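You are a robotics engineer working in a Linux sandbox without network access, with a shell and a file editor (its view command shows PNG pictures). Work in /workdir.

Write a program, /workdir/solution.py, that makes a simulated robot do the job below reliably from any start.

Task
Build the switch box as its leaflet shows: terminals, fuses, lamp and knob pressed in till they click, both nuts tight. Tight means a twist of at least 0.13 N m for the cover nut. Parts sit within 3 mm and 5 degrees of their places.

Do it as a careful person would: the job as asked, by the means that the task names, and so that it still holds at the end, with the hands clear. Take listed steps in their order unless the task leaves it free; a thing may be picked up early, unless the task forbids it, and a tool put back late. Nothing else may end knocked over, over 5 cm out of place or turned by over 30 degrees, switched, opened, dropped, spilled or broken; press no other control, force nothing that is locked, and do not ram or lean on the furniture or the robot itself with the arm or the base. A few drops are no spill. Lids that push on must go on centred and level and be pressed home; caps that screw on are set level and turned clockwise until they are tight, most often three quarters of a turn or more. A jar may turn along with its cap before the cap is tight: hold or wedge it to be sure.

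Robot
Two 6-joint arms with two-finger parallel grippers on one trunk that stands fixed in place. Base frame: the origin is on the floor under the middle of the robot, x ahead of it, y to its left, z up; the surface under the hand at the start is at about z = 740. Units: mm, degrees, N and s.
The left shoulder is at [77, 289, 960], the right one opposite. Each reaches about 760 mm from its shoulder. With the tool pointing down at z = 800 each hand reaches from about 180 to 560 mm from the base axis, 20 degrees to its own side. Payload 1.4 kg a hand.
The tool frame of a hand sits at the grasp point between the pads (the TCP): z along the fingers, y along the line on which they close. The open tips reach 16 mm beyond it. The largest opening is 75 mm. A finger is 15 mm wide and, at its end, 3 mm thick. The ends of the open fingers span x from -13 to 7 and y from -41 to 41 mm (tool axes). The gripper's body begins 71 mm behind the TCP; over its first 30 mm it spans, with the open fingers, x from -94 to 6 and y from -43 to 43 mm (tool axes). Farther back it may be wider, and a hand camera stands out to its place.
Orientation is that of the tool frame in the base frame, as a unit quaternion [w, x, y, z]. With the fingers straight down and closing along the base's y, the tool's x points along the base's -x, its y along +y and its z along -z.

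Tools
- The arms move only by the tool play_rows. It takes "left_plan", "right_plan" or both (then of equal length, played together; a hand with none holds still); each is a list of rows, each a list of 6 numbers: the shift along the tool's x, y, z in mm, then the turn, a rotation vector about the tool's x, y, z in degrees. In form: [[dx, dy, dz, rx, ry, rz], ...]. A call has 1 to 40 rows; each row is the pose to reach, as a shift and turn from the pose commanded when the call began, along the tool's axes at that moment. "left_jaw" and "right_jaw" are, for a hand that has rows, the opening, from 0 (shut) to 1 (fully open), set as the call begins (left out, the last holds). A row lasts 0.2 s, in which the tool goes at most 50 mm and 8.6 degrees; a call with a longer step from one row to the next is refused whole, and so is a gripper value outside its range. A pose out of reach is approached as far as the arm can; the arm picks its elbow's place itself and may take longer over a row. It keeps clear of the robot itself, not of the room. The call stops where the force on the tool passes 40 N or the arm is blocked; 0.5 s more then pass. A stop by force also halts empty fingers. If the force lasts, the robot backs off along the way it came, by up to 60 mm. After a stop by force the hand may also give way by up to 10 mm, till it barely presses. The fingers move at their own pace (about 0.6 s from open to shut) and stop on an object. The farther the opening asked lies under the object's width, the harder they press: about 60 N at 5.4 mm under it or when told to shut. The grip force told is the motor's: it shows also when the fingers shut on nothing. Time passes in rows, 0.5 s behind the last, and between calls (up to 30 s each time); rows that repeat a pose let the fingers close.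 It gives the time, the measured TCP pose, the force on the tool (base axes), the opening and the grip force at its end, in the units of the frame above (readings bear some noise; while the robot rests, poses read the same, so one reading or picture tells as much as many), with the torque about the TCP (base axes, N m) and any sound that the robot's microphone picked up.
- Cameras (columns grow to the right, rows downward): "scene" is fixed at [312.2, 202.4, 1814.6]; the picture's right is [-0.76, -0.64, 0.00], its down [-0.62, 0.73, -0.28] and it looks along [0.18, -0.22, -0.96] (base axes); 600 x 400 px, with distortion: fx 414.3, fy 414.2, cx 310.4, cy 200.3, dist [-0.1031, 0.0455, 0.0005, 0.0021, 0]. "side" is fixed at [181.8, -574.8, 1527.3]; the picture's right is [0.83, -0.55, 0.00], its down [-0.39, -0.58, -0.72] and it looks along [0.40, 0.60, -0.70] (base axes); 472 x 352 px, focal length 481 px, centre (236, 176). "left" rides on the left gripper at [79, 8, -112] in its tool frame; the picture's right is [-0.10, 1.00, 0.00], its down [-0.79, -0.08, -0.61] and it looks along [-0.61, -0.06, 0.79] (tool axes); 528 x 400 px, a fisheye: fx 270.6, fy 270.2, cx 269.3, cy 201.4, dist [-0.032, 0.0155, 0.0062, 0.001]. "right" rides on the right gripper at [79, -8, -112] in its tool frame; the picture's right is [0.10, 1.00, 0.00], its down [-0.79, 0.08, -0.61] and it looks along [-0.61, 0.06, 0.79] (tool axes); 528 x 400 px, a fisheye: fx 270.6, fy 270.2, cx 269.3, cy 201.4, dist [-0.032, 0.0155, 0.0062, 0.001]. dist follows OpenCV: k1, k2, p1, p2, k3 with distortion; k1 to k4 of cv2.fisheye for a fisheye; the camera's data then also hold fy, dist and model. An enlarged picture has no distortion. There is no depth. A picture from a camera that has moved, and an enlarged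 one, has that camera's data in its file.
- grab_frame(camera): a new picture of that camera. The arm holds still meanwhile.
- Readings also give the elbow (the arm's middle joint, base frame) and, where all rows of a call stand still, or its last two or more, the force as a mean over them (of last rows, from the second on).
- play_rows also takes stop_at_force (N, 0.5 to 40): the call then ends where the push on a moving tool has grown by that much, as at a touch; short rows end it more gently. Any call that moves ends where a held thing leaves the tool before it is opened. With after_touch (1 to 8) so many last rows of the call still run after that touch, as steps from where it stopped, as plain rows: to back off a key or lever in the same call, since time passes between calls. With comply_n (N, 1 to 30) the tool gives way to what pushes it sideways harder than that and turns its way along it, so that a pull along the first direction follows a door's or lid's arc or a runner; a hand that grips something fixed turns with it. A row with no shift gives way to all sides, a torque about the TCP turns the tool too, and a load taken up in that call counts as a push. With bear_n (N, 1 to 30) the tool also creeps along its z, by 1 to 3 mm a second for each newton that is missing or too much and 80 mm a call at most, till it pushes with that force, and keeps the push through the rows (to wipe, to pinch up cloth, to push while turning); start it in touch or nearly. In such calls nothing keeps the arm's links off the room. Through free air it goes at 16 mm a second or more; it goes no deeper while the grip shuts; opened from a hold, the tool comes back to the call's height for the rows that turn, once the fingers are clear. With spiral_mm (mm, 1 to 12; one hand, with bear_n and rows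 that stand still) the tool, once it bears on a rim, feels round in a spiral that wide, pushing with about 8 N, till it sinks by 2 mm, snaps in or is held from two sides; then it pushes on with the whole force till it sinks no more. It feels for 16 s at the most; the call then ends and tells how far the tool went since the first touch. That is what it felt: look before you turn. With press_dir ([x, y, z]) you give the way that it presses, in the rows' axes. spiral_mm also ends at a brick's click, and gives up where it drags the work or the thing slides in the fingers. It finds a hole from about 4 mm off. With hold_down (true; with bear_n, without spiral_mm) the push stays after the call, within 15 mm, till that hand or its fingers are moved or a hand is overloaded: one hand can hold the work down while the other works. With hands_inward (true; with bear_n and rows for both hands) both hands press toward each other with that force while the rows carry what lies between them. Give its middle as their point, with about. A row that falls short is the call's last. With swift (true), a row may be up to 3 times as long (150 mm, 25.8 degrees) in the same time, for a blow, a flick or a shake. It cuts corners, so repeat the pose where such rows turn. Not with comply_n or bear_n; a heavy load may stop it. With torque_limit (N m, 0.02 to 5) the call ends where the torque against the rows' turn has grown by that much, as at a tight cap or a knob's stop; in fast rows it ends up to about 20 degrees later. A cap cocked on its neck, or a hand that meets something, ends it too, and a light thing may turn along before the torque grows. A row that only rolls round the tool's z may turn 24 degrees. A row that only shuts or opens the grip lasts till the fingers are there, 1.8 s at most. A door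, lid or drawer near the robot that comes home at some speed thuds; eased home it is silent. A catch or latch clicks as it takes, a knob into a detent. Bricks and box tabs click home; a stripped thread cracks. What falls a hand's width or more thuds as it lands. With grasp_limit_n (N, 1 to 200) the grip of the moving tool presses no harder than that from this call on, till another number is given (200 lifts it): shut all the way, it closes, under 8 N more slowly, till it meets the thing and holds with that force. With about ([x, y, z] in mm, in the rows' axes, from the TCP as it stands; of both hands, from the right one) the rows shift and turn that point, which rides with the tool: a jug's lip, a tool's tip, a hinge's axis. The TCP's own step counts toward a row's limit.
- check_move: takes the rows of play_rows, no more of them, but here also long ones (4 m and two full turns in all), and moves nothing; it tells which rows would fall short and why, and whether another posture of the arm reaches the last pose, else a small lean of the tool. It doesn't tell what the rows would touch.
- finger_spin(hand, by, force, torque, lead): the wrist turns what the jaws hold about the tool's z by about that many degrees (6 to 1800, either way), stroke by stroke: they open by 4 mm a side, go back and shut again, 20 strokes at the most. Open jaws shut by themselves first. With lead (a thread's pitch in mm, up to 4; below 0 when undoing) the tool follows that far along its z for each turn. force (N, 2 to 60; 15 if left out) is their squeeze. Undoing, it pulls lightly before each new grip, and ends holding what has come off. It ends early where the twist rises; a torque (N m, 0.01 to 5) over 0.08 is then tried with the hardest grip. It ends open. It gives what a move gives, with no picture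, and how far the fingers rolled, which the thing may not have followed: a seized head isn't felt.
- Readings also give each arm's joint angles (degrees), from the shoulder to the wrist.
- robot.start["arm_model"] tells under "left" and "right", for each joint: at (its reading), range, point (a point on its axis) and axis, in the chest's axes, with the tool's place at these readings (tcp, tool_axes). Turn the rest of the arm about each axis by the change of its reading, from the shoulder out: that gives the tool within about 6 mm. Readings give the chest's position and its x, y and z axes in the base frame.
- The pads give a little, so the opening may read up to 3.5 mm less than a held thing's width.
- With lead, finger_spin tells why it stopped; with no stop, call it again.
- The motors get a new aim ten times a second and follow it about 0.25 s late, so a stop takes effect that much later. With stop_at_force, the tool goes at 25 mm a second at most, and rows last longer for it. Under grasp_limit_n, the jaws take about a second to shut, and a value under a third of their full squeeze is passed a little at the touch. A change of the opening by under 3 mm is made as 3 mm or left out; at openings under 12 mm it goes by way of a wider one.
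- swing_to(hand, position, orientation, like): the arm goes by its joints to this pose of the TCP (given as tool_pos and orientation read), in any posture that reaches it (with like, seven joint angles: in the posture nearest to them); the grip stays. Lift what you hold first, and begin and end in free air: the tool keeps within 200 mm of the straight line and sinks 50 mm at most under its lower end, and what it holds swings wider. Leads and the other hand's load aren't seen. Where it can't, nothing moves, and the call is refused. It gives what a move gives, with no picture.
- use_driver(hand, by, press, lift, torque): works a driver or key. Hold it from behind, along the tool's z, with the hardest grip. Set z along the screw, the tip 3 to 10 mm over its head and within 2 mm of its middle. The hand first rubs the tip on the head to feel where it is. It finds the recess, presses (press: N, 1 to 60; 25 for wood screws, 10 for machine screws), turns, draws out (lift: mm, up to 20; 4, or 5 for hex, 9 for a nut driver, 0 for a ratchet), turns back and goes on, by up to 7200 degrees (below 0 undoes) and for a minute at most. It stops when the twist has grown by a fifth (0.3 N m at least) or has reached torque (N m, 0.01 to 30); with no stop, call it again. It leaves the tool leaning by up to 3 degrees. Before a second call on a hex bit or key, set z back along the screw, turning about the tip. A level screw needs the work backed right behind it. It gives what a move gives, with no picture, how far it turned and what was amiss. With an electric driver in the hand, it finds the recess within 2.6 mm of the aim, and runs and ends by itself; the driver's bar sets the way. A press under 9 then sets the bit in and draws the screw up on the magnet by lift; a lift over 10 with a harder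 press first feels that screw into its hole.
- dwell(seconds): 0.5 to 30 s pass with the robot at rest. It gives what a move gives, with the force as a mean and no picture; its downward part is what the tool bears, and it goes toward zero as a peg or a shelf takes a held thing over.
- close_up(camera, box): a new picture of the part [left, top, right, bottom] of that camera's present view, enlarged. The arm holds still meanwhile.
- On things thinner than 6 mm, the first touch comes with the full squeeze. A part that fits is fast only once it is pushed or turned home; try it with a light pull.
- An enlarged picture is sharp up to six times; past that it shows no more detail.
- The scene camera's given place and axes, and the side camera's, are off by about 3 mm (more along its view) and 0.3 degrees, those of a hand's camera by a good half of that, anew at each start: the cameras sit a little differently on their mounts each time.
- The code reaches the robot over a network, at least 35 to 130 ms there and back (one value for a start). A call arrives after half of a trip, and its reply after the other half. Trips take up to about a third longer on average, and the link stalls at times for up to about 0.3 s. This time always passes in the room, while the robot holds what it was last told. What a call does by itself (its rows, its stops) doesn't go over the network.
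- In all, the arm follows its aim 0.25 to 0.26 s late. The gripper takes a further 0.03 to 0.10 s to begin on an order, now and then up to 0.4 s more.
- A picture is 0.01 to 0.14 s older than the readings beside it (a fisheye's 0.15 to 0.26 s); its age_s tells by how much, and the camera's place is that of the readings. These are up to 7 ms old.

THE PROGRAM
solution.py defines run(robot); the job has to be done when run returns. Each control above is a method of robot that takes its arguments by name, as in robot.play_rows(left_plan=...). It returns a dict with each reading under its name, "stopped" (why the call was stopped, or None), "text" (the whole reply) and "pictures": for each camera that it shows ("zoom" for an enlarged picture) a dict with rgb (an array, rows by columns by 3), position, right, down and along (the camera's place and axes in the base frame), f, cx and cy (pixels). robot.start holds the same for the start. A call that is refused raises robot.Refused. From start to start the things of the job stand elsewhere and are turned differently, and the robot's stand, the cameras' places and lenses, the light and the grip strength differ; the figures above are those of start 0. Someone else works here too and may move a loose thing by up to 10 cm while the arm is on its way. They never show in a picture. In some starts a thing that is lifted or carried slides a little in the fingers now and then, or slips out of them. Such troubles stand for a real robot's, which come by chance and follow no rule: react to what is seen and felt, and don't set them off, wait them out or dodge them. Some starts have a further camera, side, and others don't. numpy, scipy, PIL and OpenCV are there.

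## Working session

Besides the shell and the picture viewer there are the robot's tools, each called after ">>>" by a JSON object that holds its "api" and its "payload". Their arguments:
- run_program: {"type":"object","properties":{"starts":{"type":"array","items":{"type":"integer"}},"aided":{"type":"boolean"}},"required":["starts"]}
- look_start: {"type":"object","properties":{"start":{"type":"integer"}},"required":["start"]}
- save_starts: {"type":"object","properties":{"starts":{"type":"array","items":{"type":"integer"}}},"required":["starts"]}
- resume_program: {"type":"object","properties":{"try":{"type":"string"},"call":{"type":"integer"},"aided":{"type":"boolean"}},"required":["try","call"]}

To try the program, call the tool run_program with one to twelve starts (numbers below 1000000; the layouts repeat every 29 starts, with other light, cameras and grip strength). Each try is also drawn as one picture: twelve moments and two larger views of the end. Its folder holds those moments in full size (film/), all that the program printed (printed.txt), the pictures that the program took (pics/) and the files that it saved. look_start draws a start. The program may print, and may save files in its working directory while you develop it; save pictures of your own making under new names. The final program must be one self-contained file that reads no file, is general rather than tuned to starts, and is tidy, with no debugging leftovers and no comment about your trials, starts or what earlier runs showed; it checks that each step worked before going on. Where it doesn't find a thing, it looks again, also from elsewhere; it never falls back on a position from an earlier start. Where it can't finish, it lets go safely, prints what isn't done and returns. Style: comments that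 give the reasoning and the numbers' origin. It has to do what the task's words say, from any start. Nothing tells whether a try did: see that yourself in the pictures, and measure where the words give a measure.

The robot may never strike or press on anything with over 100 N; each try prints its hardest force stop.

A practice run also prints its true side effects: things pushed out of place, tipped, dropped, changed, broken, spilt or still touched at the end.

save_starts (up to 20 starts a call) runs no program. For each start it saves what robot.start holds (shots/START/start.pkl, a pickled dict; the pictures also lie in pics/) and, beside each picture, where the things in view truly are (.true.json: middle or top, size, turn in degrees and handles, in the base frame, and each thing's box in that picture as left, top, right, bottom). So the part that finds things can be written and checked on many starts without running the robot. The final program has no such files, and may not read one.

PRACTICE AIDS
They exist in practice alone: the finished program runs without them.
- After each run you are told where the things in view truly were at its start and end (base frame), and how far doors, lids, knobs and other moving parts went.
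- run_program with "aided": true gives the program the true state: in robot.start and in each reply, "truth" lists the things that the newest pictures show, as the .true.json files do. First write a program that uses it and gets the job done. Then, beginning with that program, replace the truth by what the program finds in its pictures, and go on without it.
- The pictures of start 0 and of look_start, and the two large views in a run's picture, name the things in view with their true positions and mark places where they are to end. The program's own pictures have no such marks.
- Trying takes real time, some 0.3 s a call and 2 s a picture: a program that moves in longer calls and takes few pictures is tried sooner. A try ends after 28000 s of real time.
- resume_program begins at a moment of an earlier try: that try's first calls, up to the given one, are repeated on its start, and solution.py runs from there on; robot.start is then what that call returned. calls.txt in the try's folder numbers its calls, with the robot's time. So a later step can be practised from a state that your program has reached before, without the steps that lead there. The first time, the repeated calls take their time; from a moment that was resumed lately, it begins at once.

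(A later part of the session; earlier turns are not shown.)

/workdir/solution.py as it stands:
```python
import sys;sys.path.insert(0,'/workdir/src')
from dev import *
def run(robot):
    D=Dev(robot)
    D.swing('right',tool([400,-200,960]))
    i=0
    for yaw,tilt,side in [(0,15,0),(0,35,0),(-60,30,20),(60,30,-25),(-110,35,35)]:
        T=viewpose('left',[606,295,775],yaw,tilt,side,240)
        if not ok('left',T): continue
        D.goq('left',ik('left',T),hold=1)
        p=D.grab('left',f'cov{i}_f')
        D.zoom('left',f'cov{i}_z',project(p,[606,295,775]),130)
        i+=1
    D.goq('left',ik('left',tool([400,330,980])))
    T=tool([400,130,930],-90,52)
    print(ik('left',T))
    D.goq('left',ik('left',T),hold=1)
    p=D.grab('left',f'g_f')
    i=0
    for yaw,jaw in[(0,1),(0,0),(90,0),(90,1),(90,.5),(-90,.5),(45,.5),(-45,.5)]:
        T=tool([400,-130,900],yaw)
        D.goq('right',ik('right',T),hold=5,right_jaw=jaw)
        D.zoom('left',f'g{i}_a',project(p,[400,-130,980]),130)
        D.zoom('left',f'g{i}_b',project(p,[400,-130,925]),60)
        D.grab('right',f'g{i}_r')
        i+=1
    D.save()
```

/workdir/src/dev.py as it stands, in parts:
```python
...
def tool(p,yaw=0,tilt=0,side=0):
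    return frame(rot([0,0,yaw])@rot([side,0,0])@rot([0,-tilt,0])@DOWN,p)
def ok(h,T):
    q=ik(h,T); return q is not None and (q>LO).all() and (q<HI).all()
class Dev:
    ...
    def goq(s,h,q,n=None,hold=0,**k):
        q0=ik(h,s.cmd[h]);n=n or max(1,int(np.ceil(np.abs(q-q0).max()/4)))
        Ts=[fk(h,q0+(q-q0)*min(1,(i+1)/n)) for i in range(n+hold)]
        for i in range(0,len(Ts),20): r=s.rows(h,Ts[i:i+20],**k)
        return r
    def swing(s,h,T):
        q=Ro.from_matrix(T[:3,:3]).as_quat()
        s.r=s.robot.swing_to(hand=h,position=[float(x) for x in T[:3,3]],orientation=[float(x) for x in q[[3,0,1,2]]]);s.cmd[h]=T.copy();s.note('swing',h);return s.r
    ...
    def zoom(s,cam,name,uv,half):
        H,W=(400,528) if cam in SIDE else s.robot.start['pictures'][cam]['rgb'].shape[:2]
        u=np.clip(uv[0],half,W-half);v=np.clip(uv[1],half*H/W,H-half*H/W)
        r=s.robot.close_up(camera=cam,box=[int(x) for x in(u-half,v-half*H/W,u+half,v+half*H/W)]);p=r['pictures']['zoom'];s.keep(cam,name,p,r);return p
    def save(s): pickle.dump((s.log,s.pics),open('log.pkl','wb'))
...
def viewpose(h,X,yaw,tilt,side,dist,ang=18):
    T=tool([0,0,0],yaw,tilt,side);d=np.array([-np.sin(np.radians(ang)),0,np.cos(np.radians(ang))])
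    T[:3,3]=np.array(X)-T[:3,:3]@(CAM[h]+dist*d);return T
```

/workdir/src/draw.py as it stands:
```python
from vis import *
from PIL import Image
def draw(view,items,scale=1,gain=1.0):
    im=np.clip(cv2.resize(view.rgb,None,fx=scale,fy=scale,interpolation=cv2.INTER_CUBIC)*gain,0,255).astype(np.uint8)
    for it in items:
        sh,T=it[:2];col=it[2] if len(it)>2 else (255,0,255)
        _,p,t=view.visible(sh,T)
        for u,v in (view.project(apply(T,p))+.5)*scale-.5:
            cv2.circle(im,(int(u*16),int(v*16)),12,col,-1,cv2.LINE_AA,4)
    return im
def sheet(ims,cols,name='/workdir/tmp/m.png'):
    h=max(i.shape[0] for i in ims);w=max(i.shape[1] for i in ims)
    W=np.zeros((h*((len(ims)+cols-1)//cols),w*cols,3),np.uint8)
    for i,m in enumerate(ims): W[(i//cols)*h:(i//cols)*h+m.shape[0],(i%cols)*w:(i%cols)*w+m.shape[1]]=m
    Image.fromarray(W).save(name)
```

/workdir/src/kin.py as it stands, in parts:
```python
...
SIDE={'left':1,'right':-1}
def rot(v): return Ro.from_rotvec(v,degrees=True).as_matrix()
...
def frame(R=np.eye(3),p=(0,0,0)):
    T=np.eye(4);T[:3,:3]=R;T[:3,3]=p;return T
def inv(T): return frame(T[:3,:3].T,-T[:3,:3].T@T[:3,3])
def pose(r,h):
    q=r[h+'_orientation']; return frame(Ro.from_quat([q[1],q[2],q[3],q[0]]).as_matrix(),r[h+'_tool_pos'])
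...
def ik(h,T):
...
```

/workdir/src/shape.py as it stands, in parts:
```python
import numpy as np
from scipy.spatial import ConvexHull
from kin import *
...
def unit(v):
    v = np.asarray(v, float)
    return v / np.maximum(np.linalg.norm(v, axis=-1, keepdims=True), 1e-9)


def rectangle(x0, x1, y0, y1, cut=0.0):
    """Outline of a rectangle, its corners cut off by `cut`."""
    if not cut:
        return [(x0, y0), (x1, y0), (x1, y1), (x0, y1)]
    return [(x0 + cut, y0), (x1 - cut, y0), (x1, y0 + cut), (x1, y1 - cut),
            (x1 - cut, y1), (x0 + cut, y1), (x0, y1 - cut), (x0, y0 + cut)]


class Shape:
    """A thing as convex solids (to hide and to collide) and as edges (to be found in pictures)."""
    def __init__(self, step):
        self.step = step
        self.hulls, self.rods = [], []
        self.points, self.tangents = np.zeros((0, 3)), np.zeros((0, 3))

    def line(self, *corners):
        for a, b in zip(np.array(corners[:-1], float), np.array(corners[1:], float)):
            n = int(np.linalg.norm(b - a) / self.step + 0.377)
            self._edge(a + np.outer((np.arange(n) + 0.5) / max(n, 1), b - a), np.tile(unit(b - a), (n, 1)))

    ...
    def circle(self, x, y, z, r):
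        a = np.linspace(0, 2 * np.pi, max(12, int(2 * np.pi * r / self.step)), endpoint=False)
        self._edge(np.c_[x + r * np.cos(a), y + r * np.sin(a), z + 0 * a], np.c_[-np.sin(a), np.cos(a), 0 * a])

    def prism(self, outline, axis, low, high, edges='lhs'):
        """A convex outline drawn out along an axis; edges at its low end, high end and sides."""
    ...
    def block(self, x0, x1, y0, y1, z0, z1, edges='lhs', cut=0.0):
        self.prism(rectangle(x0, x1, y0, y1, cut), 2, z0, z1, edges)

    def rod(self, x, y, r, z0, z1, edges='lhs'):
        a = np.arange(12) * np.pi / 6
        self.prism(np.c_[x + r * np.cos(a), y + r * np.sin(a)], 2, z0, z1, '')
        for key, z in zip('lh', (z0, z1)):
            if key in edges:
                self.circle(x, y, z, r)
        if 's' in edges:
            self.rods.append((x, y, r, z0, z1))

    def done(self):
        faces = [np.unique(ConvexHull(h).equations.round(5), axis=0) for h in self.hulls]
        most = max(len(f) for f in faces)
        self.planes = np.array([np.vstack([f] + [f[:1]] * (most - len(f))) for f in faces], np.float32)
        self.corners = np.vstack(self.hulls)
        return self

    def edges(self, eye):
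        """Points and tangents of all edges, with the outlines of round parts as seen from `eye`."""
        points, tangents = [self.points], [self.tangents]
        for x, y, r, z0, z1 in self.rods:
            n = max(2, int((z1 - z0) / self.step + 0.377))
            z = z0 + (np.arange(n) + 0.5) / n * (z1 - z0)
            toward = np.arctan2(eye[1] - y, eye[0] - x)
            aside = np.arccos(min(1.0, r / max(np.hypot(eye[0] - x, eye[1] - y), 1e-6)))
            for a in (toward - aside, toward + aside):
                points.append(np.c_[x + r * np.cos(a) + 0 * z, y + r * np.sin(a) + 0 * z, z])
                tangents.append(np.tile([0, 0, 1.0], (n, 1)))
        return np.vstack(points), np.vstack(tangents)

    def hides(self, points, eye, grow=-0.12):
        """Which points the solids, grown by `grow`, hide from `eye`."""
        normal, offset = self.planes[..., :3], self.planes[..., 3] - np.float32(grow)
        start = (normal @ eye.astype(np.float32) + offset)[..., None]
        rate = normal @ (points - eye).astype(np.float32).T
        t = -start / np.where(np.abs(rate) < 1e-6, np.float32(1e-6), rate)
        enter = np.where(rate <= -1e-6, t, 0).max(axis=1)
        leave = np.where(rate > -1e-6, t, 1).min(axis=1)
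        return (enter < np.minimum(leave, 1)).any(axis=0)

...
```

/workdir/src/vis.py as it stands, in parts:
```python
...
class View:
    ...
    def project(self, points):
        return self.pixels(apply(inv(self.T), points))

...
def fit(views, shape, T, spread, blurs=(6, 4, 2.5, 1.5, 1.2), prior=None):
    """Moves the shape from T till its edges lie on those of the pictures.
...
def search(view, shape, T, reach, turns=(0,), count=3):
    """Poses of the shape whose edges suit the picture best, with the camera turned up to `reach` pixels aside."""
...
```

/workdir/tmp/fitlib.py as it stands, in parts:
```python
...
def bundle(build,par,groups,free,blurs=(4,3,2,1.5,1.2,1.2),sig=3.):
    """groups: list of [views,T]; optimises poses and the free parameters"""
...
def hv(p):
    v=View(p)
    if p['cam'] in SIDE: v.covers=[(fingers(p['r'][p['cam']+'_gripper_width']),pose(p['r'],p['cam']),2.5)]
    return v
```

View /workdir/tmp/m.png

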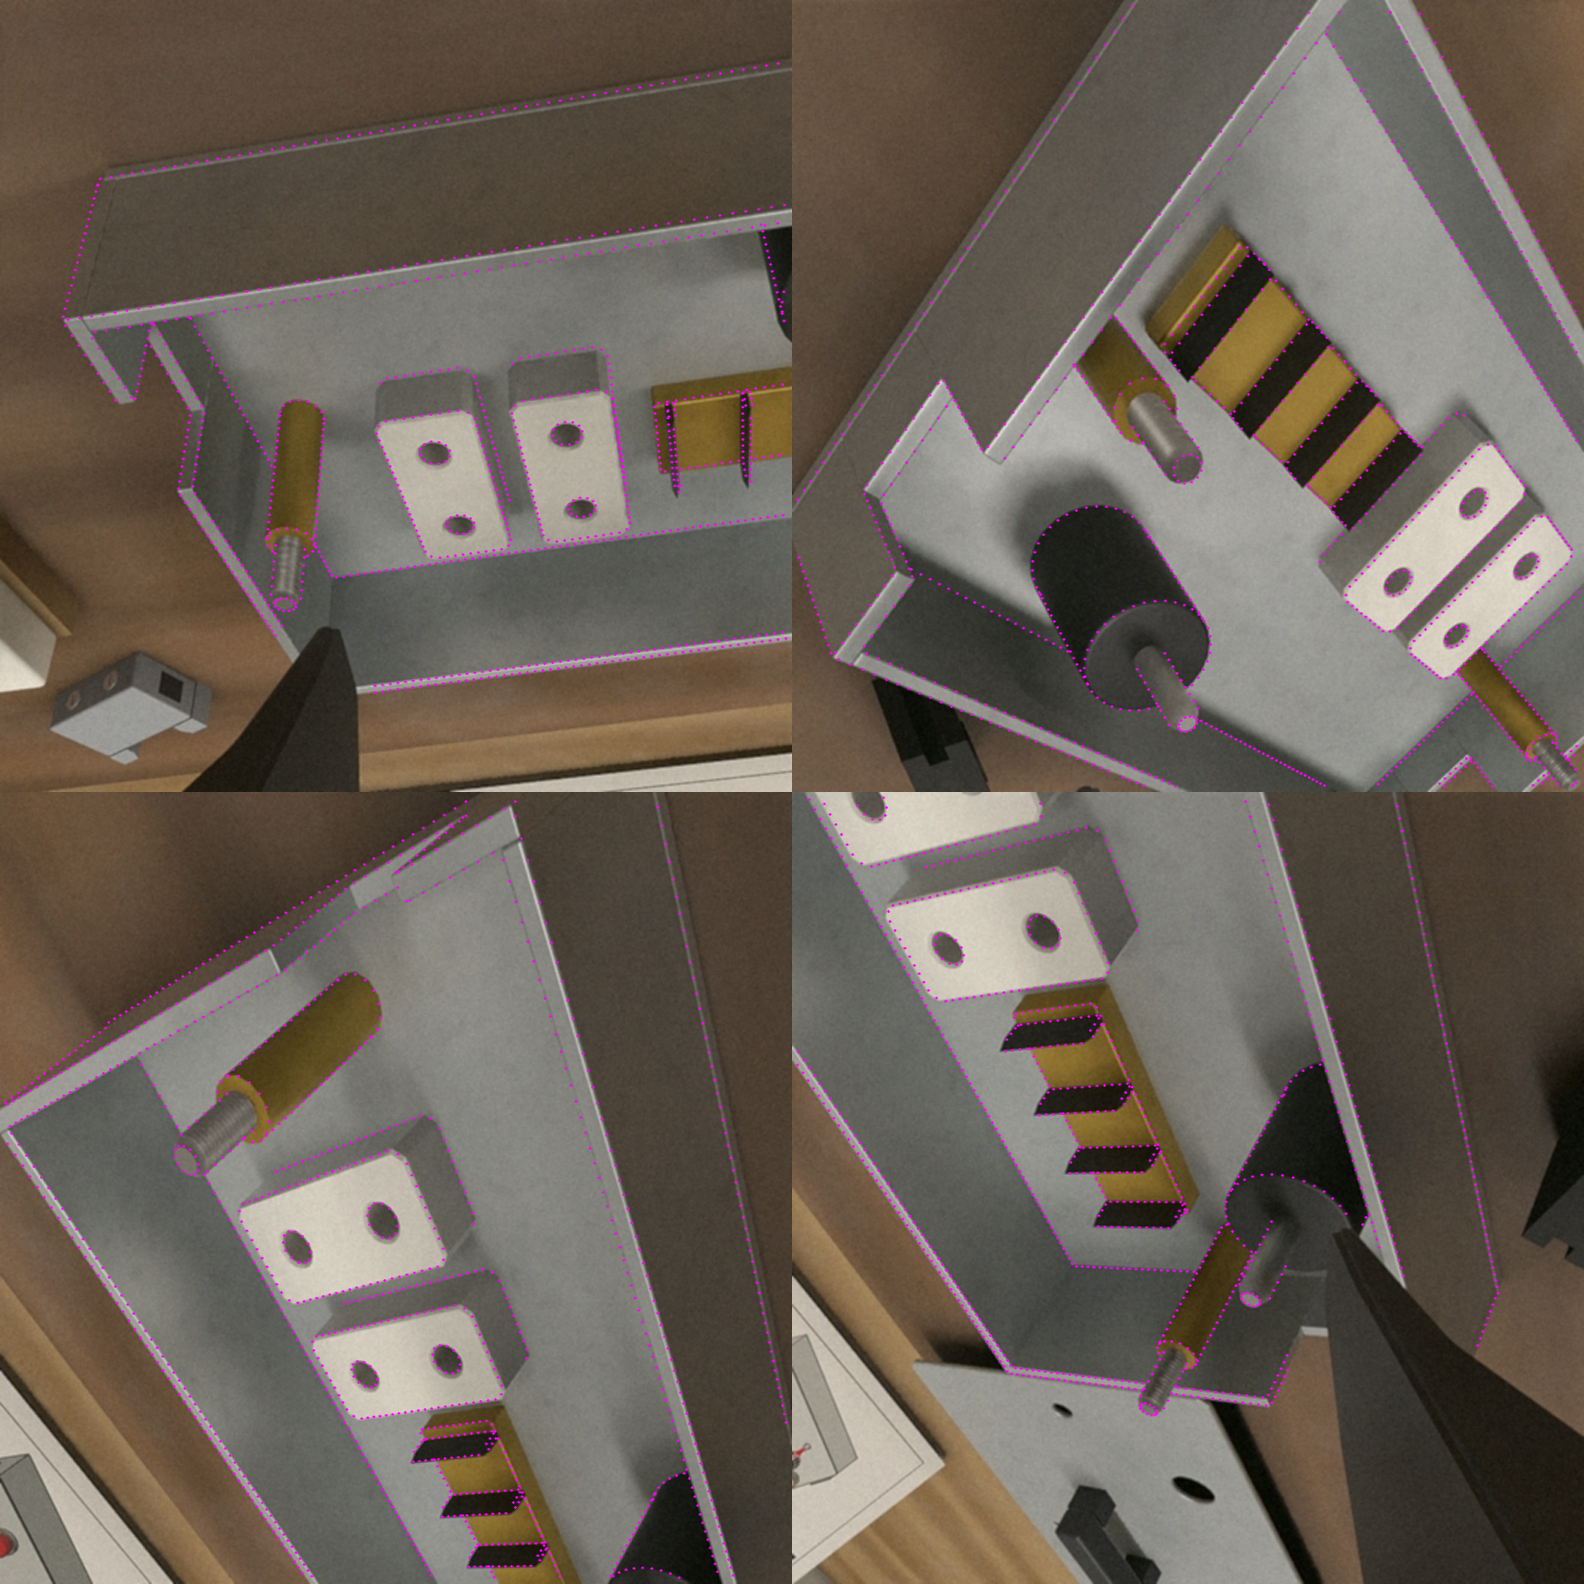

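```bash
cd /workdir
cat > tmp/fitparts.py <<'E'
from fitlib import *
from types import SimpleNamespace as NS
def term(par):
    p=NS(**par);s=Shape(1.2)
    s.block(-p.L,p.L,-p.W,p.W,p.zb,p.zt)
    for m in(1,-1):
        s.prism([(m*p.fo,p.zb),(m*p.fo,p.z0),(m*p.fc,p.z0),(m*p.fi,p.zc),(m*p.fj,p.zb)],1,-p.fw,p.fw)
        s.circle(m*p.sx,0,p.zt+.2,p.sr)
        x=m*(p.L+.1);s.line((x,-p.ww,p.w0),(x,p.ww,p.w0),(x,p.ww,p.w1),(x,-p.ww,p.w1),(x,-p.ww,p.w0))
    return s.done()
def fuse(par):
    p=NS(**par);s=Shape(1.2)
    s.block(-p.L,p.L,-p.W,p.W,p.zb,p.zt)
    for m in(1,-1):
        s.rod(m*p.px,0,p.pr,p.pz,p.zb,'hs');s.circle(m*p.px,0,p.z0,p.tr)
    return s.done()
def grom(par):
    p=NS(**par);s=Shape(1.2)
    for m in(1,-1):
        s.block(-p.L,p.L,m*p.g,m*p.W,-p.H,p.H,'')
        y=m*p.W;s.line((-p.L,y,p.H),(p.L,y,p.H),(p.L,y,-p.H),(-p.L,y,-p.H),(-p.L,y,p.H))
        for k in(1,-1): s.line((k*p.L,y,p.H),(k*p.L,m*p.g,p.H),(k*p.c,m*p.g,p.H),(k*p.c,0,p.H));s.line((k*p.L,y,-p.H),(k*p.L,m*p.g,-p.H),(k*p.L,m*p.g,p.H))
    s.block(-p.c,p.c,-p.g,p.g,-p.H+3,p.H,'')
    return s.done()
def nut(par):
    p=NS(**par);s=Shape(1.2)
    s.rod(0,0,p.r,p.zb,p.zt);s.rod(0,0,p.cr,p.z0,p.zb,'ls');s.circle(0,0,p.zt,p.hr)
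    return s.done()
def knob(par):
    p=NS(**par);s=Shape(1.2)
    s.rod(0,0,p.r,p.z0,p.zb,'ls');s.circle(0,0,p.zt,p.tr)
    return s.done()
def lamp(par):
    p=NS(**par);s=Shape(1.2)
    s.rod(0,0,p.lr,p.b1,p.zt,'lhs');s.rod(0,0,p.br,p.b0,p.b1);s.rod(0,0,p.r,-16,p.b0,'s');s.rod(0,0,p.hr,-16,p.hh)
    return s.done()
def cover(par):
    p=NS(**par);s=Shape(2.5)
    s.block(-p.X,p.X,-p.Y,p.Y,p.z0,0,'lh',3.)
    for x,y,r in((p.sx,p.sy,p.sr),(p.sx,-p.sy,p.sr),(p.kx,p.ky,p.kr),(p.lx,p.ly,p.lr)): s.circle(x,y,0,r)
    s.block(p.hx-p.hw,p.hx+p.hw,-p.hl,p.hl,p.h0,p.h1)
    for m in(1,-1): s.block(p.hx-p.hw,p.hx+p.hw,m*p.hl,m*p.hi,0,p.h0,'ls')
    return s.done()
def nest(par):
    p=NS(**par);s=Shape(1.2)
    for m in(1,-1): s.block(-p.L,p.L,m*p.a,m*p.b,0,p.H)
    return s.done()
M=dict(term=(term,dict(L=20,W=7,zb=-7,zt=14,fo=20,z0=-14,fc=14,fi=11.3,fj=11.3,zc=-10,fw=7,sx=10,sr=3,ww=4,w0=-3,w1=5),['L','zt'],[433,-144,759],90,'term'),
 fuse=(fuse,dict(L=21,W=9,zb=-4,zt=14,px=12,pr=3,pz=-11,z0=-14,tr=1.5),['px','z0'],[491,-138,761],90,'fuse'),
 grom=(grom,dict(L=14,W=6.5,H=12.5,g=2.5,c=10.5),['L'],[433,115,765],0,'grom'),
 nut=(nut,dict(r=10.7,zb=-2.5,zt=7.5,cr=7,z0=-7.5,hr=3.3),['r','zt'],[345,-87,751],90,'nut'),
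 knob=(knob,dict(r=13.7,z0=-8,zb=6,zt=8,tr=12.5),['r','z0'],[381,-160,760],0,'knob'),
 lamp=(lamp,dict(lr=8.5,b1=3,b0=0,zt=14,br=11,r=7.5,hr=12,hh=-6),['br'],[556,-225,768],0,'lamp'),
 nest=(nest,dict(L=20,a=4,b=11,H=10),['L'],[556,-165,752],0,'nest'),
 cover=(cover,dict(X=60,Y=92.5,z0=-2,sx=0,sy=76,sr=4,kx=-36,ky=40,kr=4.2,lx=-36,ly=-40,lr=8,hx=12,hw=6,hl=31,hi=21,h0=12,h1=22),['sy'],[606,295,766],0,'cov'))
P={}
for r in('006','007'): P.update({p['name']:p for p in pickle.load(open(f'runs/{r}_start4/log.pkl','rb'))[1]})
ims=[]
for k in sys.argv[1:]:
    b,par,fixed,c,tilt,nm=M[k];sh=b(par);G=[]
    yaws={'term':[75+90,75-90],'fuse':[179,-1],'grom':[51],'nut':[86,-94,176,-4]}.get(k,[0])
    for i in range(5):
        if f'{nm}{i}_z' not in P: continue
        v=hv(P[f'{nm}{i}_z']);cs=[]
        for y in yaws:
            for t in {tilt,-tilt}:
                T0=frame(rot([0,0,y])@rot([t,0,0]),c)
                cs+=[fit([v],sh,T,[3,3,3,3,3,3],(8,5,3,2)) for T in search(v,sh,T0,70,(-3,0,3),2)]
        T=max(cs,key=lambda c:c[1])[0];G.append([[v],T])
    print(k);par=bundle(b,par,G,[x for x in par if x not in fixed],(4,3,2,1.5,1.2),2.)
    sh=b(par)
    for vs,T in G[:3] if k!='fuse' else [G[0],G[1],G[3]]:
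        v=vs[0]
        if k=='cover': ims.append(cv2.resize(draw(v,[(sh,T)],1),(400,400)));continue
        im=draw(v,[(sh,T)],1.3,2.5 if k in('grom','knob') else 1.3);u,w=(v.project(T[:3,3])*1.3).astype(int);ims.append(np.pad(im,((200,200),(200,200),(0,0)))[w:w+400,u:u+400])
sheet(ims,6 if len(ims)>9 else 3)
E
time python3 tmp/fitparts.py term fuse grom nut knob lamp nest cover
```

```text
term
W=6.60(0.03) zb=-7.89(0.04) fo=20.10(0.03) z0=-14.04(0.05) fc=13.42(0.05) fi=11.30(0.05) fj=11.45(0.07) zc=-10.86(0.08) fw=7.01(0.03) sx=9.09(0.12) sr=3.48(0.08) ww=4.06(0.06) w0=-2.99(0.07) w1=5.13(0.07) found [0.79 0.84 0.74 0.84 0.88]
fuse
L=20.84(0.07) W=8.26(0.04) zb=-3.84(0.05) zt=14.00(0.11) pr=2.94(0.04) pz=-11.00(2.00) tr=0.94(0.08) found [0.89 0.73 0.71 0.66 0.7 ]
grom
W=6.52(0.03) H=12.71(0.06) g=2.06(0.03) c=10.55(0.07) found [0.79 0.75 0.86]
nut
zb=-2.31(0.07) cr=7.21(0.08) z0=-6.96(0.09) hr=3.26(0.05) found [0.84 0.78 0.77]
knob
zb=6.00(2.00) zt=7.90(0.08) tr=13.03(0.04) found [0.66 0.72 0.67 0.75 0.78]
lamp
lr=8.72(0.02) b1=3.25(0.09) b0=-0.62(0.08) zt=13.40(0.10) r=7.50(2.00) hr=11.97(0.03) hh=-4.94(0.07) found [0.71 0.73 0.77 0.79]
nest
a=4.23(0.02) b=11.09(0.03) H=11.07(0.06) found [0.81 0.83 0.45 0.72]
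cover
X=60.24(0.13) Y=92.56(0.13) z0=-0.02(0.05) sx=-0.03(0.13) sr=3.00(0.08) kx=-35.93(0.17) ky=40.05(0.15) kr=3.55(0.10) lx=-35.98(0.15) ly=-40.15(0.14) lr=7.24(0.08) hx=10.17(0.13) hw=5.36(0.07) hl=29.10(0.08) hi=19.20(0.11) h0=11.19(0.14) h1=21.44(0.12) found [0.93 0.94 0.96 0.93]
real	0m8.971s
user	0m9.105s
sys	0m0.320s
```

View /workdir/tmp/m.png

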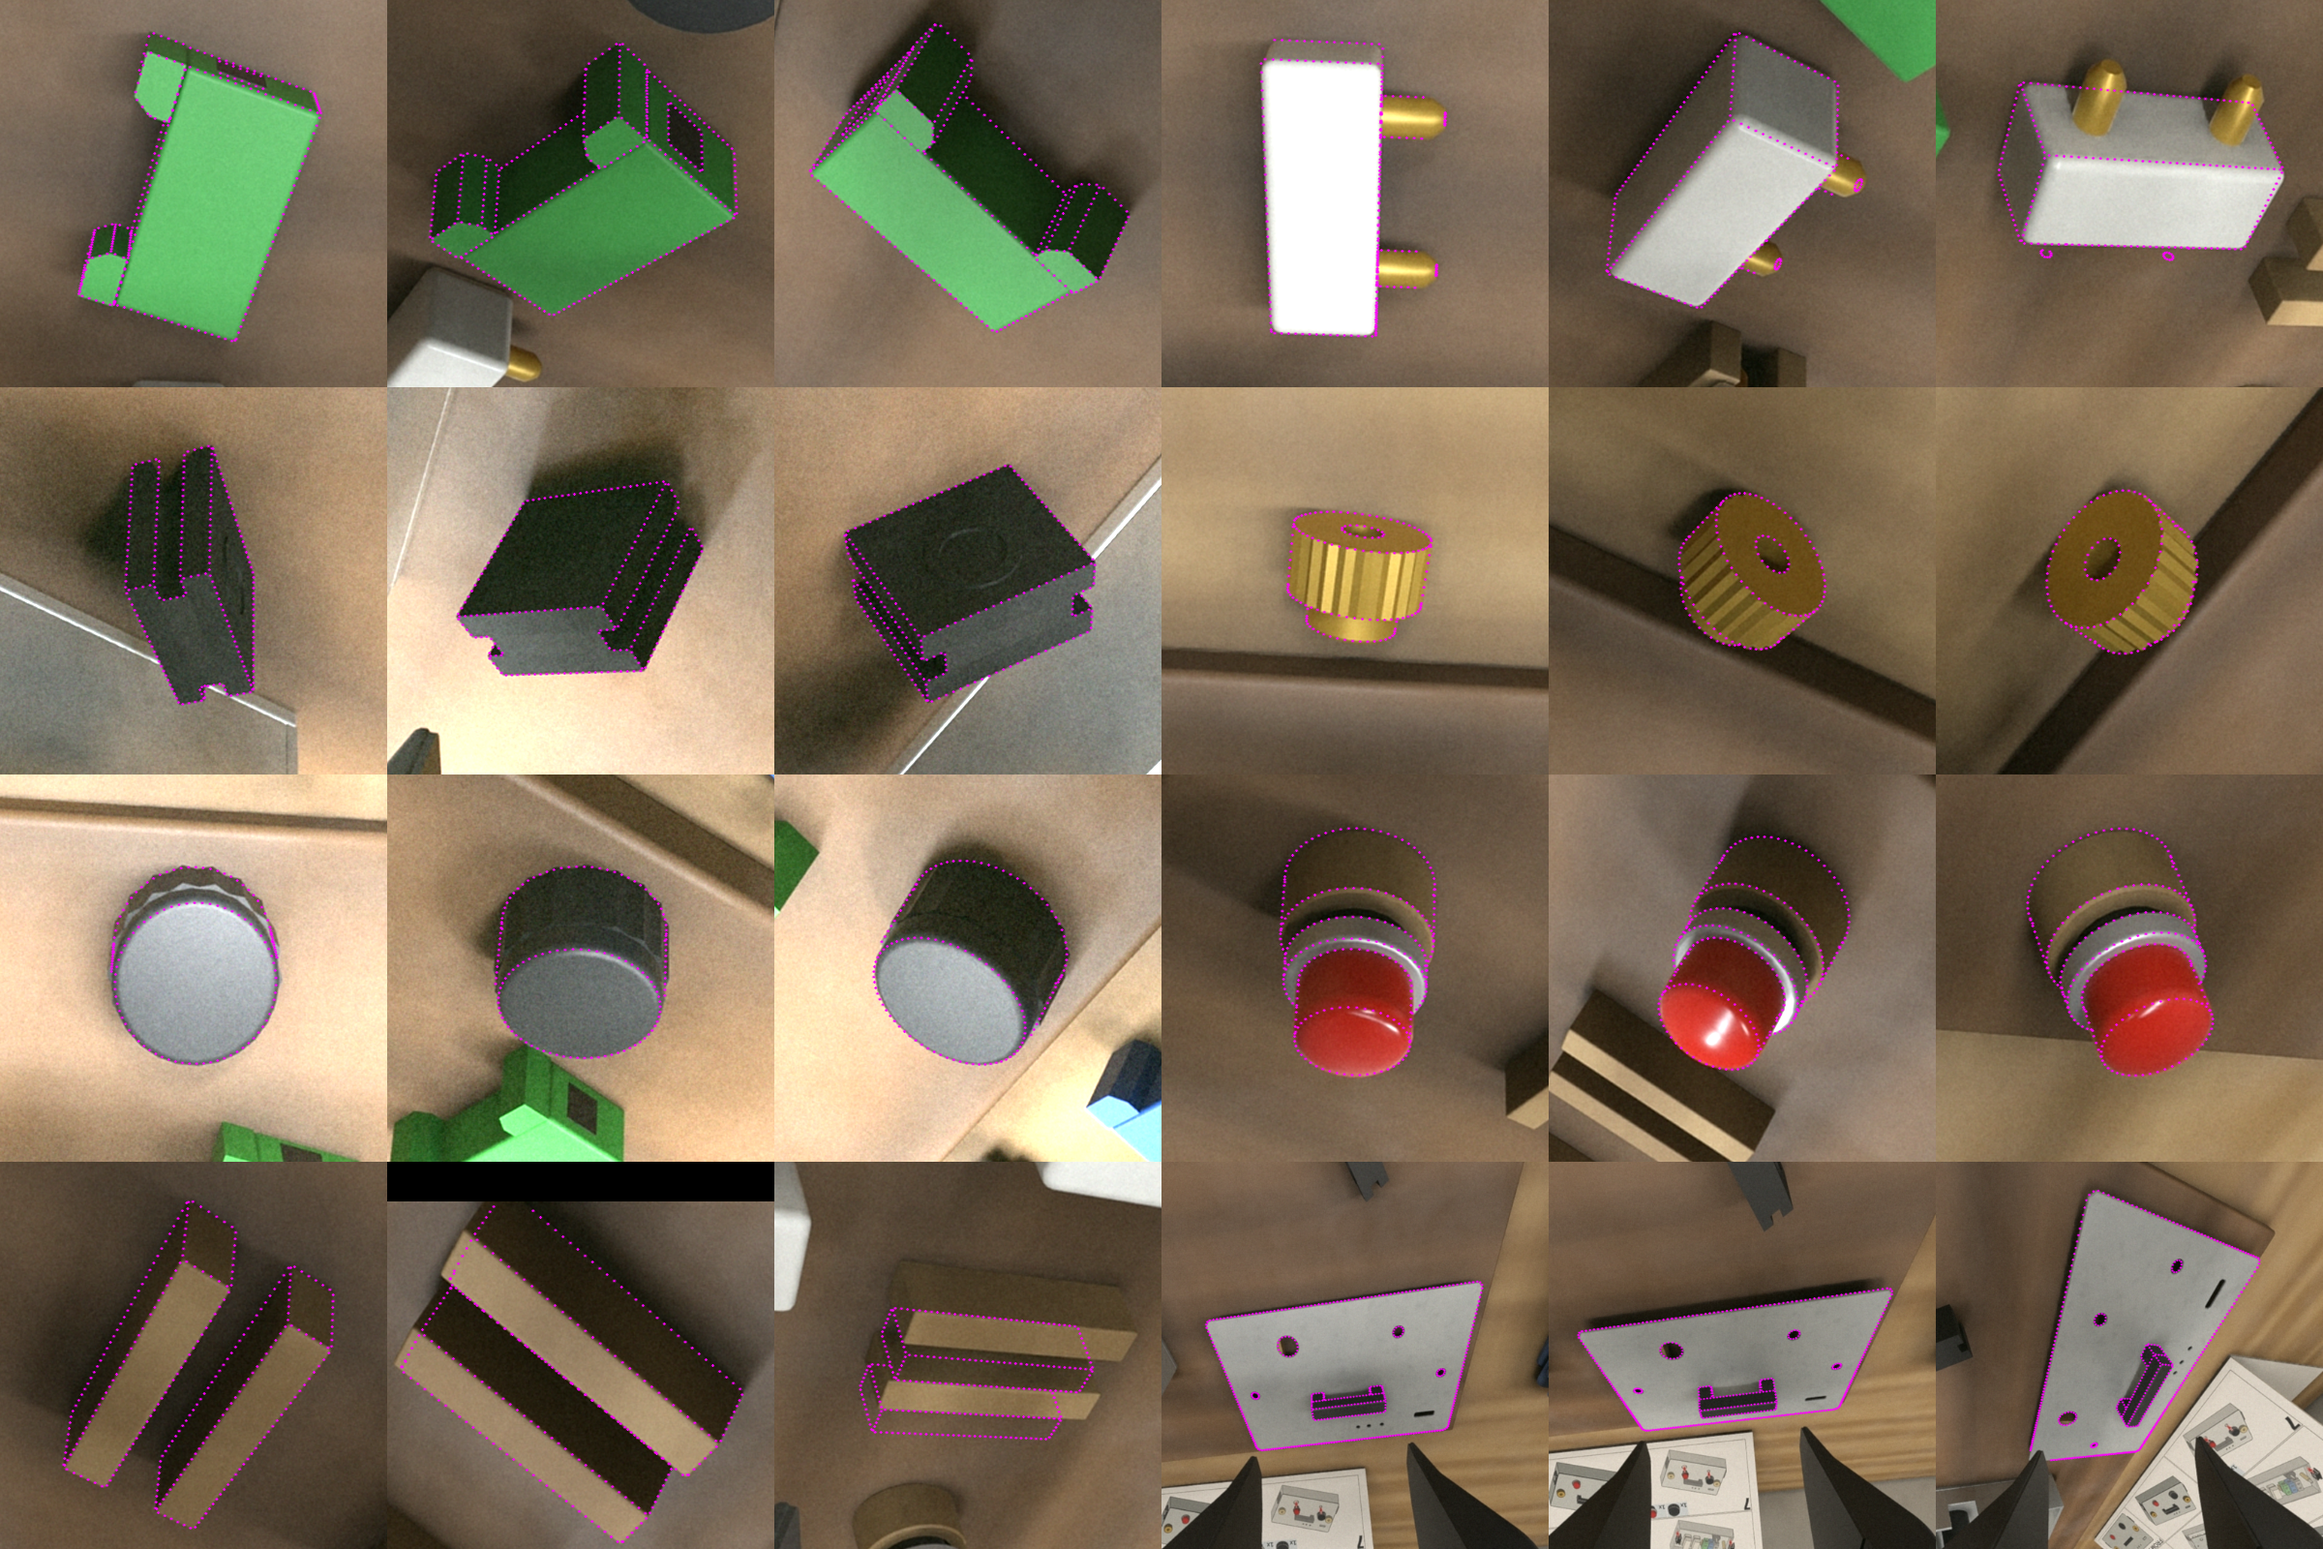

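```bash
cd /workdir
python3 - <<'E'
s=open('src/shape.py').read()
s=s.replace("""        self.hulls, self.rods = [], []
""","""        self.hulls, self.rods, self.soft = [], [], []
""")
s=s.replace("""    def rod(self, x, y, r, z0""",'''    def soft_block(self, low, high, r):
        """A block whose edges are rounded with radius r."""
        self.block(*np.c_[low, high].ravel(), '')
        middle, half, axes = np.add(low, high) / 2, np.subtract(high, low) / 2 - r, np.eye(3)
        for k in range(3):
            for a, b in itertools.product((-1, 1), repeat=2):
                a, b = a * axes[k - 1], b * axes[k - 2]
                for t in np.linspace(-half[k], half[k], int(2 * half[k] / self.step + 0.377) + 2)[1:-1]:
                    self.soft.append([middle + (a + b) * half + t * axes[k], axes[k], a * r, b * r])

    def rod(self, x, y, r, z0''')
s=s.replace("""        self.corners = np.vstack(self.hulls)
""","""        self.corners = np.vstack(self.hulls)
        self.soft = np.reshape(self.soft, (-1, 4, 3))
""")
s=s.replace("""        for x, y, r, z0, z1 in self.rods:
""","""        if len(self.soft):
            # A rounded edge shows in its middle where both its faces are seen, else where the view grazes it.
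            core, along, a, b = self.soft.transpose(1, 0, 2)
            facing = [((eye - core - n) * n).sum(axis=1) > 0 for n in (a, b)]
            graze = unit(np.cross(along, eye - core))
            graze *= np.sign((graze * (a + b)).sum(axis=1, keepdims=True))
            out = np.where((facing[0] != facing[1])[:, None], graze, unit(a + b))
            points.append(core + out * np.linalg.norm(a, axis=1, keepdims=True))
            tangents.append(along)
        for x, y, r, z0, z1 in self.rods:
""")
s=s.replace("import numpy as np\n","import itertools\nimport numpy as np\n")
# soft blocks hide with their solid shrunk, so that they do not hide their own rounded edges
s=s.replace("""        self.block(*np.c_[low, high].ravel(), '')
""","""        self.block(*np.c_[low, high].ravel(), '')
        self.shrink[len(self.hulls) - 1] = 0.35 * r
""").replace("""        self.points, self.tangents = np.zeros""","""        self.shrink = {}
        self.points, self.tangents = np.zeros""").replace("""        self.corners = np.vstack(self.hulls)
""","""        self.shrink = np.array([[self.shrink.get(i, 0)] for i in range(len(faces))], np.float32)
        self.corners = np.vstack(self.hulls)
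""").replace("self.planes[..., 3] - np.float32(grow)","self.planes[..., 3] + self.shrink - np.float32(grow)")
open('src/shape.py','w').write(s)
E
cat > src/models.py <<'E'
from shape import *

# All sizes are in mm and were measured in enlarged pictures of the things.
# The box's frame has its origin on the board under the box's middle, with x and y as the base's.
RIM, COVER_TOP, STUD_TOP, SHAFT_TOP = 42.0, 45.0, 58.0, 55.0
RAIL_X, RAIL_TOP, HOLDER_TOP = 16.0, 11.0, 17.7
BOARD = 12.0                       # the board's thickness
BOARD_HALF = np.array([160.0, 330.0])
NESTS = [(35.0, -175.0), (35.0, -235.0)]   # pairs of bars on which a fuse can stand
LAMP_RING = (35.0, -295.0)


def box_shape(step=2.0):
    s = Shape(step)
    for m in (1, -1):
        s.block(m * 59, m * 56, -91.5, 91.5, 0, RIM, '')
        s.line((m * 58.85, -91.5, RIM), (m * 58.85, 91.5, RIM))
        for z in (4, RIM):
            s.line((m * 56, -88.5, z), (m * 56, 88.5, z))
        s.line((-56, m * 88.5, 4), (56, m * 88.5, 4))
        for corner, notch in ((-59, -41), (59, -19)):
            s.block(corner, notch, m * 91.5, m * 88.5, 0, RIM, '')
            for y, x in ((91.45, corner), (88.55, corner * 56 / 59)):
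                s.line((x, m * y, RIM), (notch, m * y, RIM), (notch, m * y, 20), (-30, m * y, 20))
            s.line((corner, m * 91.5, 4), (corner, m * 91.5, RIM))
        s.block(-41, -19, m * 91.5, m * 88.5, 0, 20, '')
        s.rod(0, m * 76, 4.85, 4, RIM)
        s.rod(0, m * 76, 2.95, RIM, STUD_TOP - 1, 's')
        s.circle(0, m * 76, STUD_TOP, 2.1)
    s.block(-59, 59, -91.5, 91.5, 0, 4, '')
    s.rod(-35.9, 40, 12.75, 4, 35.9)
    s.rod(-35.9, 40, 3.0, 36, SHAFT_TOP - 1, 's')
    s.circle(-35.9, 40, SHAFT_TOP + 0.2, 1.8)
    for y in (-16, -46):
        s.block(RAIL_X - 22.85, RAIL_X + 22.85, y - 10.9, y + 10.9, 4.3, HOLDER_TOP - 0.1, 'lh', 2.0)
        for m in (1, -1):
            s.circle(RAIL_X + m * 12, y, HOLDER_TOP - 0.1, 3.35)
    s.block(RAIL_X - 10.75, RAIL_X + 10.75, 3.8, 61.3, 4, RAIL_TOP, 'h')
    for y in 7.45 + 17 * np.arange(4):
        s.prism([(y - 0.75, RAIL_TOP), (y + 0.75, RAIL_TOP), (y + 0.75, 16.8), (y, 18.8), (y - 0.75, 16.8)],
                0, RAIL_X - 10.9, RAIL_X + 10.9, '')
        s.line((RAIL_X - 10.9, y, 18.8), (RAIL_X + 10.9, y, 18.8))
        for m in (1, -1):
            s.line(*[(RAIL_X + x, y + m * 0.75, z) for x, z in ((-10.9, 16.8), (-10.9, RAIL_TOP), (10.9, RAIL_TOP), (10.9, 16.8))])
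    return s.done()


# A part's frame has its origin in the middle of the part and stands as the part does in the finished box.
def terminal_shape():
    s = Shape(1.3)
    s.soft_block((-20, -7, -8), (20, 7, 14), 0.8)
    for m in (1, -1):
        s.prism([(m * 20, -8), (m * 20, -14), (m * 13.4, -14), (m * 11.3, -10.9), (m * 11.3, -8)], 1, -7, 7)
        s.circle(m * 9, 0, 14.2, 3.5)
        s.line(*[(m * 20.1, y, z) for y, z in ((-4, -3), (4, -3), (4, 5), (-4, 5), (-4, -3))])
    return s.done()


def fuse_shape():
    s = Shape(1.3)
    s.soft_block((-21, -9, -4), (21, 9, 14), 1.5)
    for m in (1, -1):
        s.rod(m * 12, 0, 2.95, -11, -4, 'hs')
        s.rod(m * 12, 0, 1.3, -14, -11, 'l')
    return s.done()


def grommet_shape():
    s = Shape(1.3)
    s.block(-10.55, 10.55, -2, 2, -9.5, 12.5, '')
    for m in (1, -1):
        s.block(-14, 14, m * 2.05, m * 6.5, -12.5, 12.5, '')
        s.line(*[(x, m * 6.5, z) for x, z in rectangle(-14, 14, -12.5, 12.5) + [(-14, -12.5)]])
        for k in (1, -1):
            s.line(*[(k * x, m * y, z) for x, y, z in ((14, 6.5, 12.5), (14, 2.05, 12.5), (10.55, 2.05, 12.5), (10.55, 0, 12.5))])
            s.line((k * 14, m * 2.05, -9), (k * 14, m * 2.05, 12.5))
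    return s.done()


def nut_shape():
    s = Shape(1.1)
    s.rod(0, 0, 10.7, -2.4, 7.4)
    s.rod(0, 0, 7.2, -7.3, -2.4, 'ls')
    s.circle(0, 0, 7.4, 3.25)
    s.circle(0, 0, -7.3, 3.6)
    return s.done()


def knob_shape():
    s = Shape(1.3)
    s.rod(0, 0, 13.7, -8, 5, 'ls')
    s.rod(0, 0, 13.0, 5, 7.9, 'h')
    return s.done()


def lamp_shape():
    s = Shape(1.2)
    s.rod(0, 0, 8.75, 3.6, 14.0, 'ls')
    s.rod(0, 0, 7.0, 14.0, 16.0, '')
    s.rod(0, 0, 11, -0.2, 3.6)
    s.rod(0, 0, 7.4, -16, -0.2, 's')
    return s.done()


def cover_shape():
    """The cover's origin is in the middle of its upper face."""
    s = Shape(2.5)
    s.block(-60.1, 60.1, -92.5, 92.5, -3, 0, 'h', 3.0)
    for x, y, r in ((0, 76, 3.7), (0, -76, 3.7), (-36, 40, 4.0), (-36, -40, 7.8)):
        s.circle(x, y, 0, r)
    s.soft_block((4.3, -29.3, 11), (15.7, 29.3, 21.5), 1.0)
    for m in (1, -1):
        s.block(4.6, 15.4, m * 29.1, m * 19.2, 0, 11, 'ls')
    return s.done()


def fixtures_shape():
    """What stands fixed on the board beside the box, in the box's frame."""
    s = Shape(1.5)
    for x, y in NESTS:
        for m in (1, -1):
            s.block(x - 21, x + 21, y + m * 4.5, y + m * 11.5, 0, 12)
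    s.rod(*LAMP_RING, 12, 0, 11.5)
    return s.done()


# A finger is a flat wedge: its outline in the tool's x and z, each corner with the thickness there.
FINGER = [[(6.5, 16, 2), (-5.5, 16, 2), (6.5, -10, 7), (-30, -10, 7)],
          [(6.5, -10, 7), (-30, -10, 7), (6.5, -66, 28), (-50, -31, 15), (-80, -66, 28)]]


@functools.lru_cache(None)
def gripper_shape(opening):
    s = Shape(3.0)
    for m in (1, -1):
        for piece in FINGER:
            s.hulls.append(np.array([(x, m * (opening / 2 + y), z) for x, z, t in piece for y in (0, t)]))
    s.block(-94, 6.5, -opening / 2 - 28, opening / 2 + 28, -72, -50, '')
    s.block(-94, 6.5, -45, 45, -100, -66, '')
    return s.done()
E
sed -i 's/^import itertools/import functools\nimport itertools/' src/shape.py
cat > exp/e4.py <<'E'
import sys;sys.path.insert(0,'/workdir/src')
from dev import *
def run(robot):
    D=Dev(robot);B=np.array([t['centre'] for t in robot.start['truth'] if t['name']=='switch box'][0] if 0 else [t['centre'] for t in robot.start['truth']['things'] if t['name']=='switch box'][0] if isinstance(robot.start['truth'],dict) else [t['centre'] for t in robot.start['truth'] if t['name']=='switch box'][0])
    print(B);rng=np.random.default_rng(int(robot.start['left_tool_pos'][0]*10))
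    for h in SIDE: D.swing(h,tool([300,380*SIDE[h],980]))
    for h in SIDE:
        D.zoom(h,h+'_fing',(269,170),95)
        n=0
        while n<14:
            X=B+[rng.uniform(-30,30),rng.uniform(-50,50),0]
            T=viewpose(h,X,rng.uniform(-120,120),rng.uniform(0,40),rng.uniform(-15,15),rng.uniform(190,280))
            T=frame(p=X)@frame(rot([0,0,0]))@frame(p=-X)@T
            if not ok(h,T) or T[2,3]<850 or T[0,3]>600: continue
            q=ik(h,T)
            D.goq(h,ik(h,D.cmd[h])+[0,-6,0,0,0,0]) if n else None
            D.goq(h,q+[0,-6,0,0,0,0])
            for k in range(1 if n>1 else 7):
                D.goq(h,q+(rng.uniform(-2.5,2.5,6)*[1,.5,.5,1,1,1] if k else 0),hold=1)
                p=dict(robot.start['pictures'][h]);C=pose(D.r,h)@inv(pose(robot.start,h))
                for a in('right','down','along'):p[a]=C[:3,:3]@p[a]
                p['position']=C[:3,:3]@p['position']+C[:3,3]
                D.zoom(h,f'{h}{n}_{k}',project(p,B),115)
            n+=1
        D.goq(h,ik(h,D.cmd[h])+[0,-10,0,0,0,0])
        D.swing(h,tool([300,380*SIDE[h],980]))
    D.B=B;D.save()
E
cp exp/e4.py solution.py
```

```text
(no output)
```

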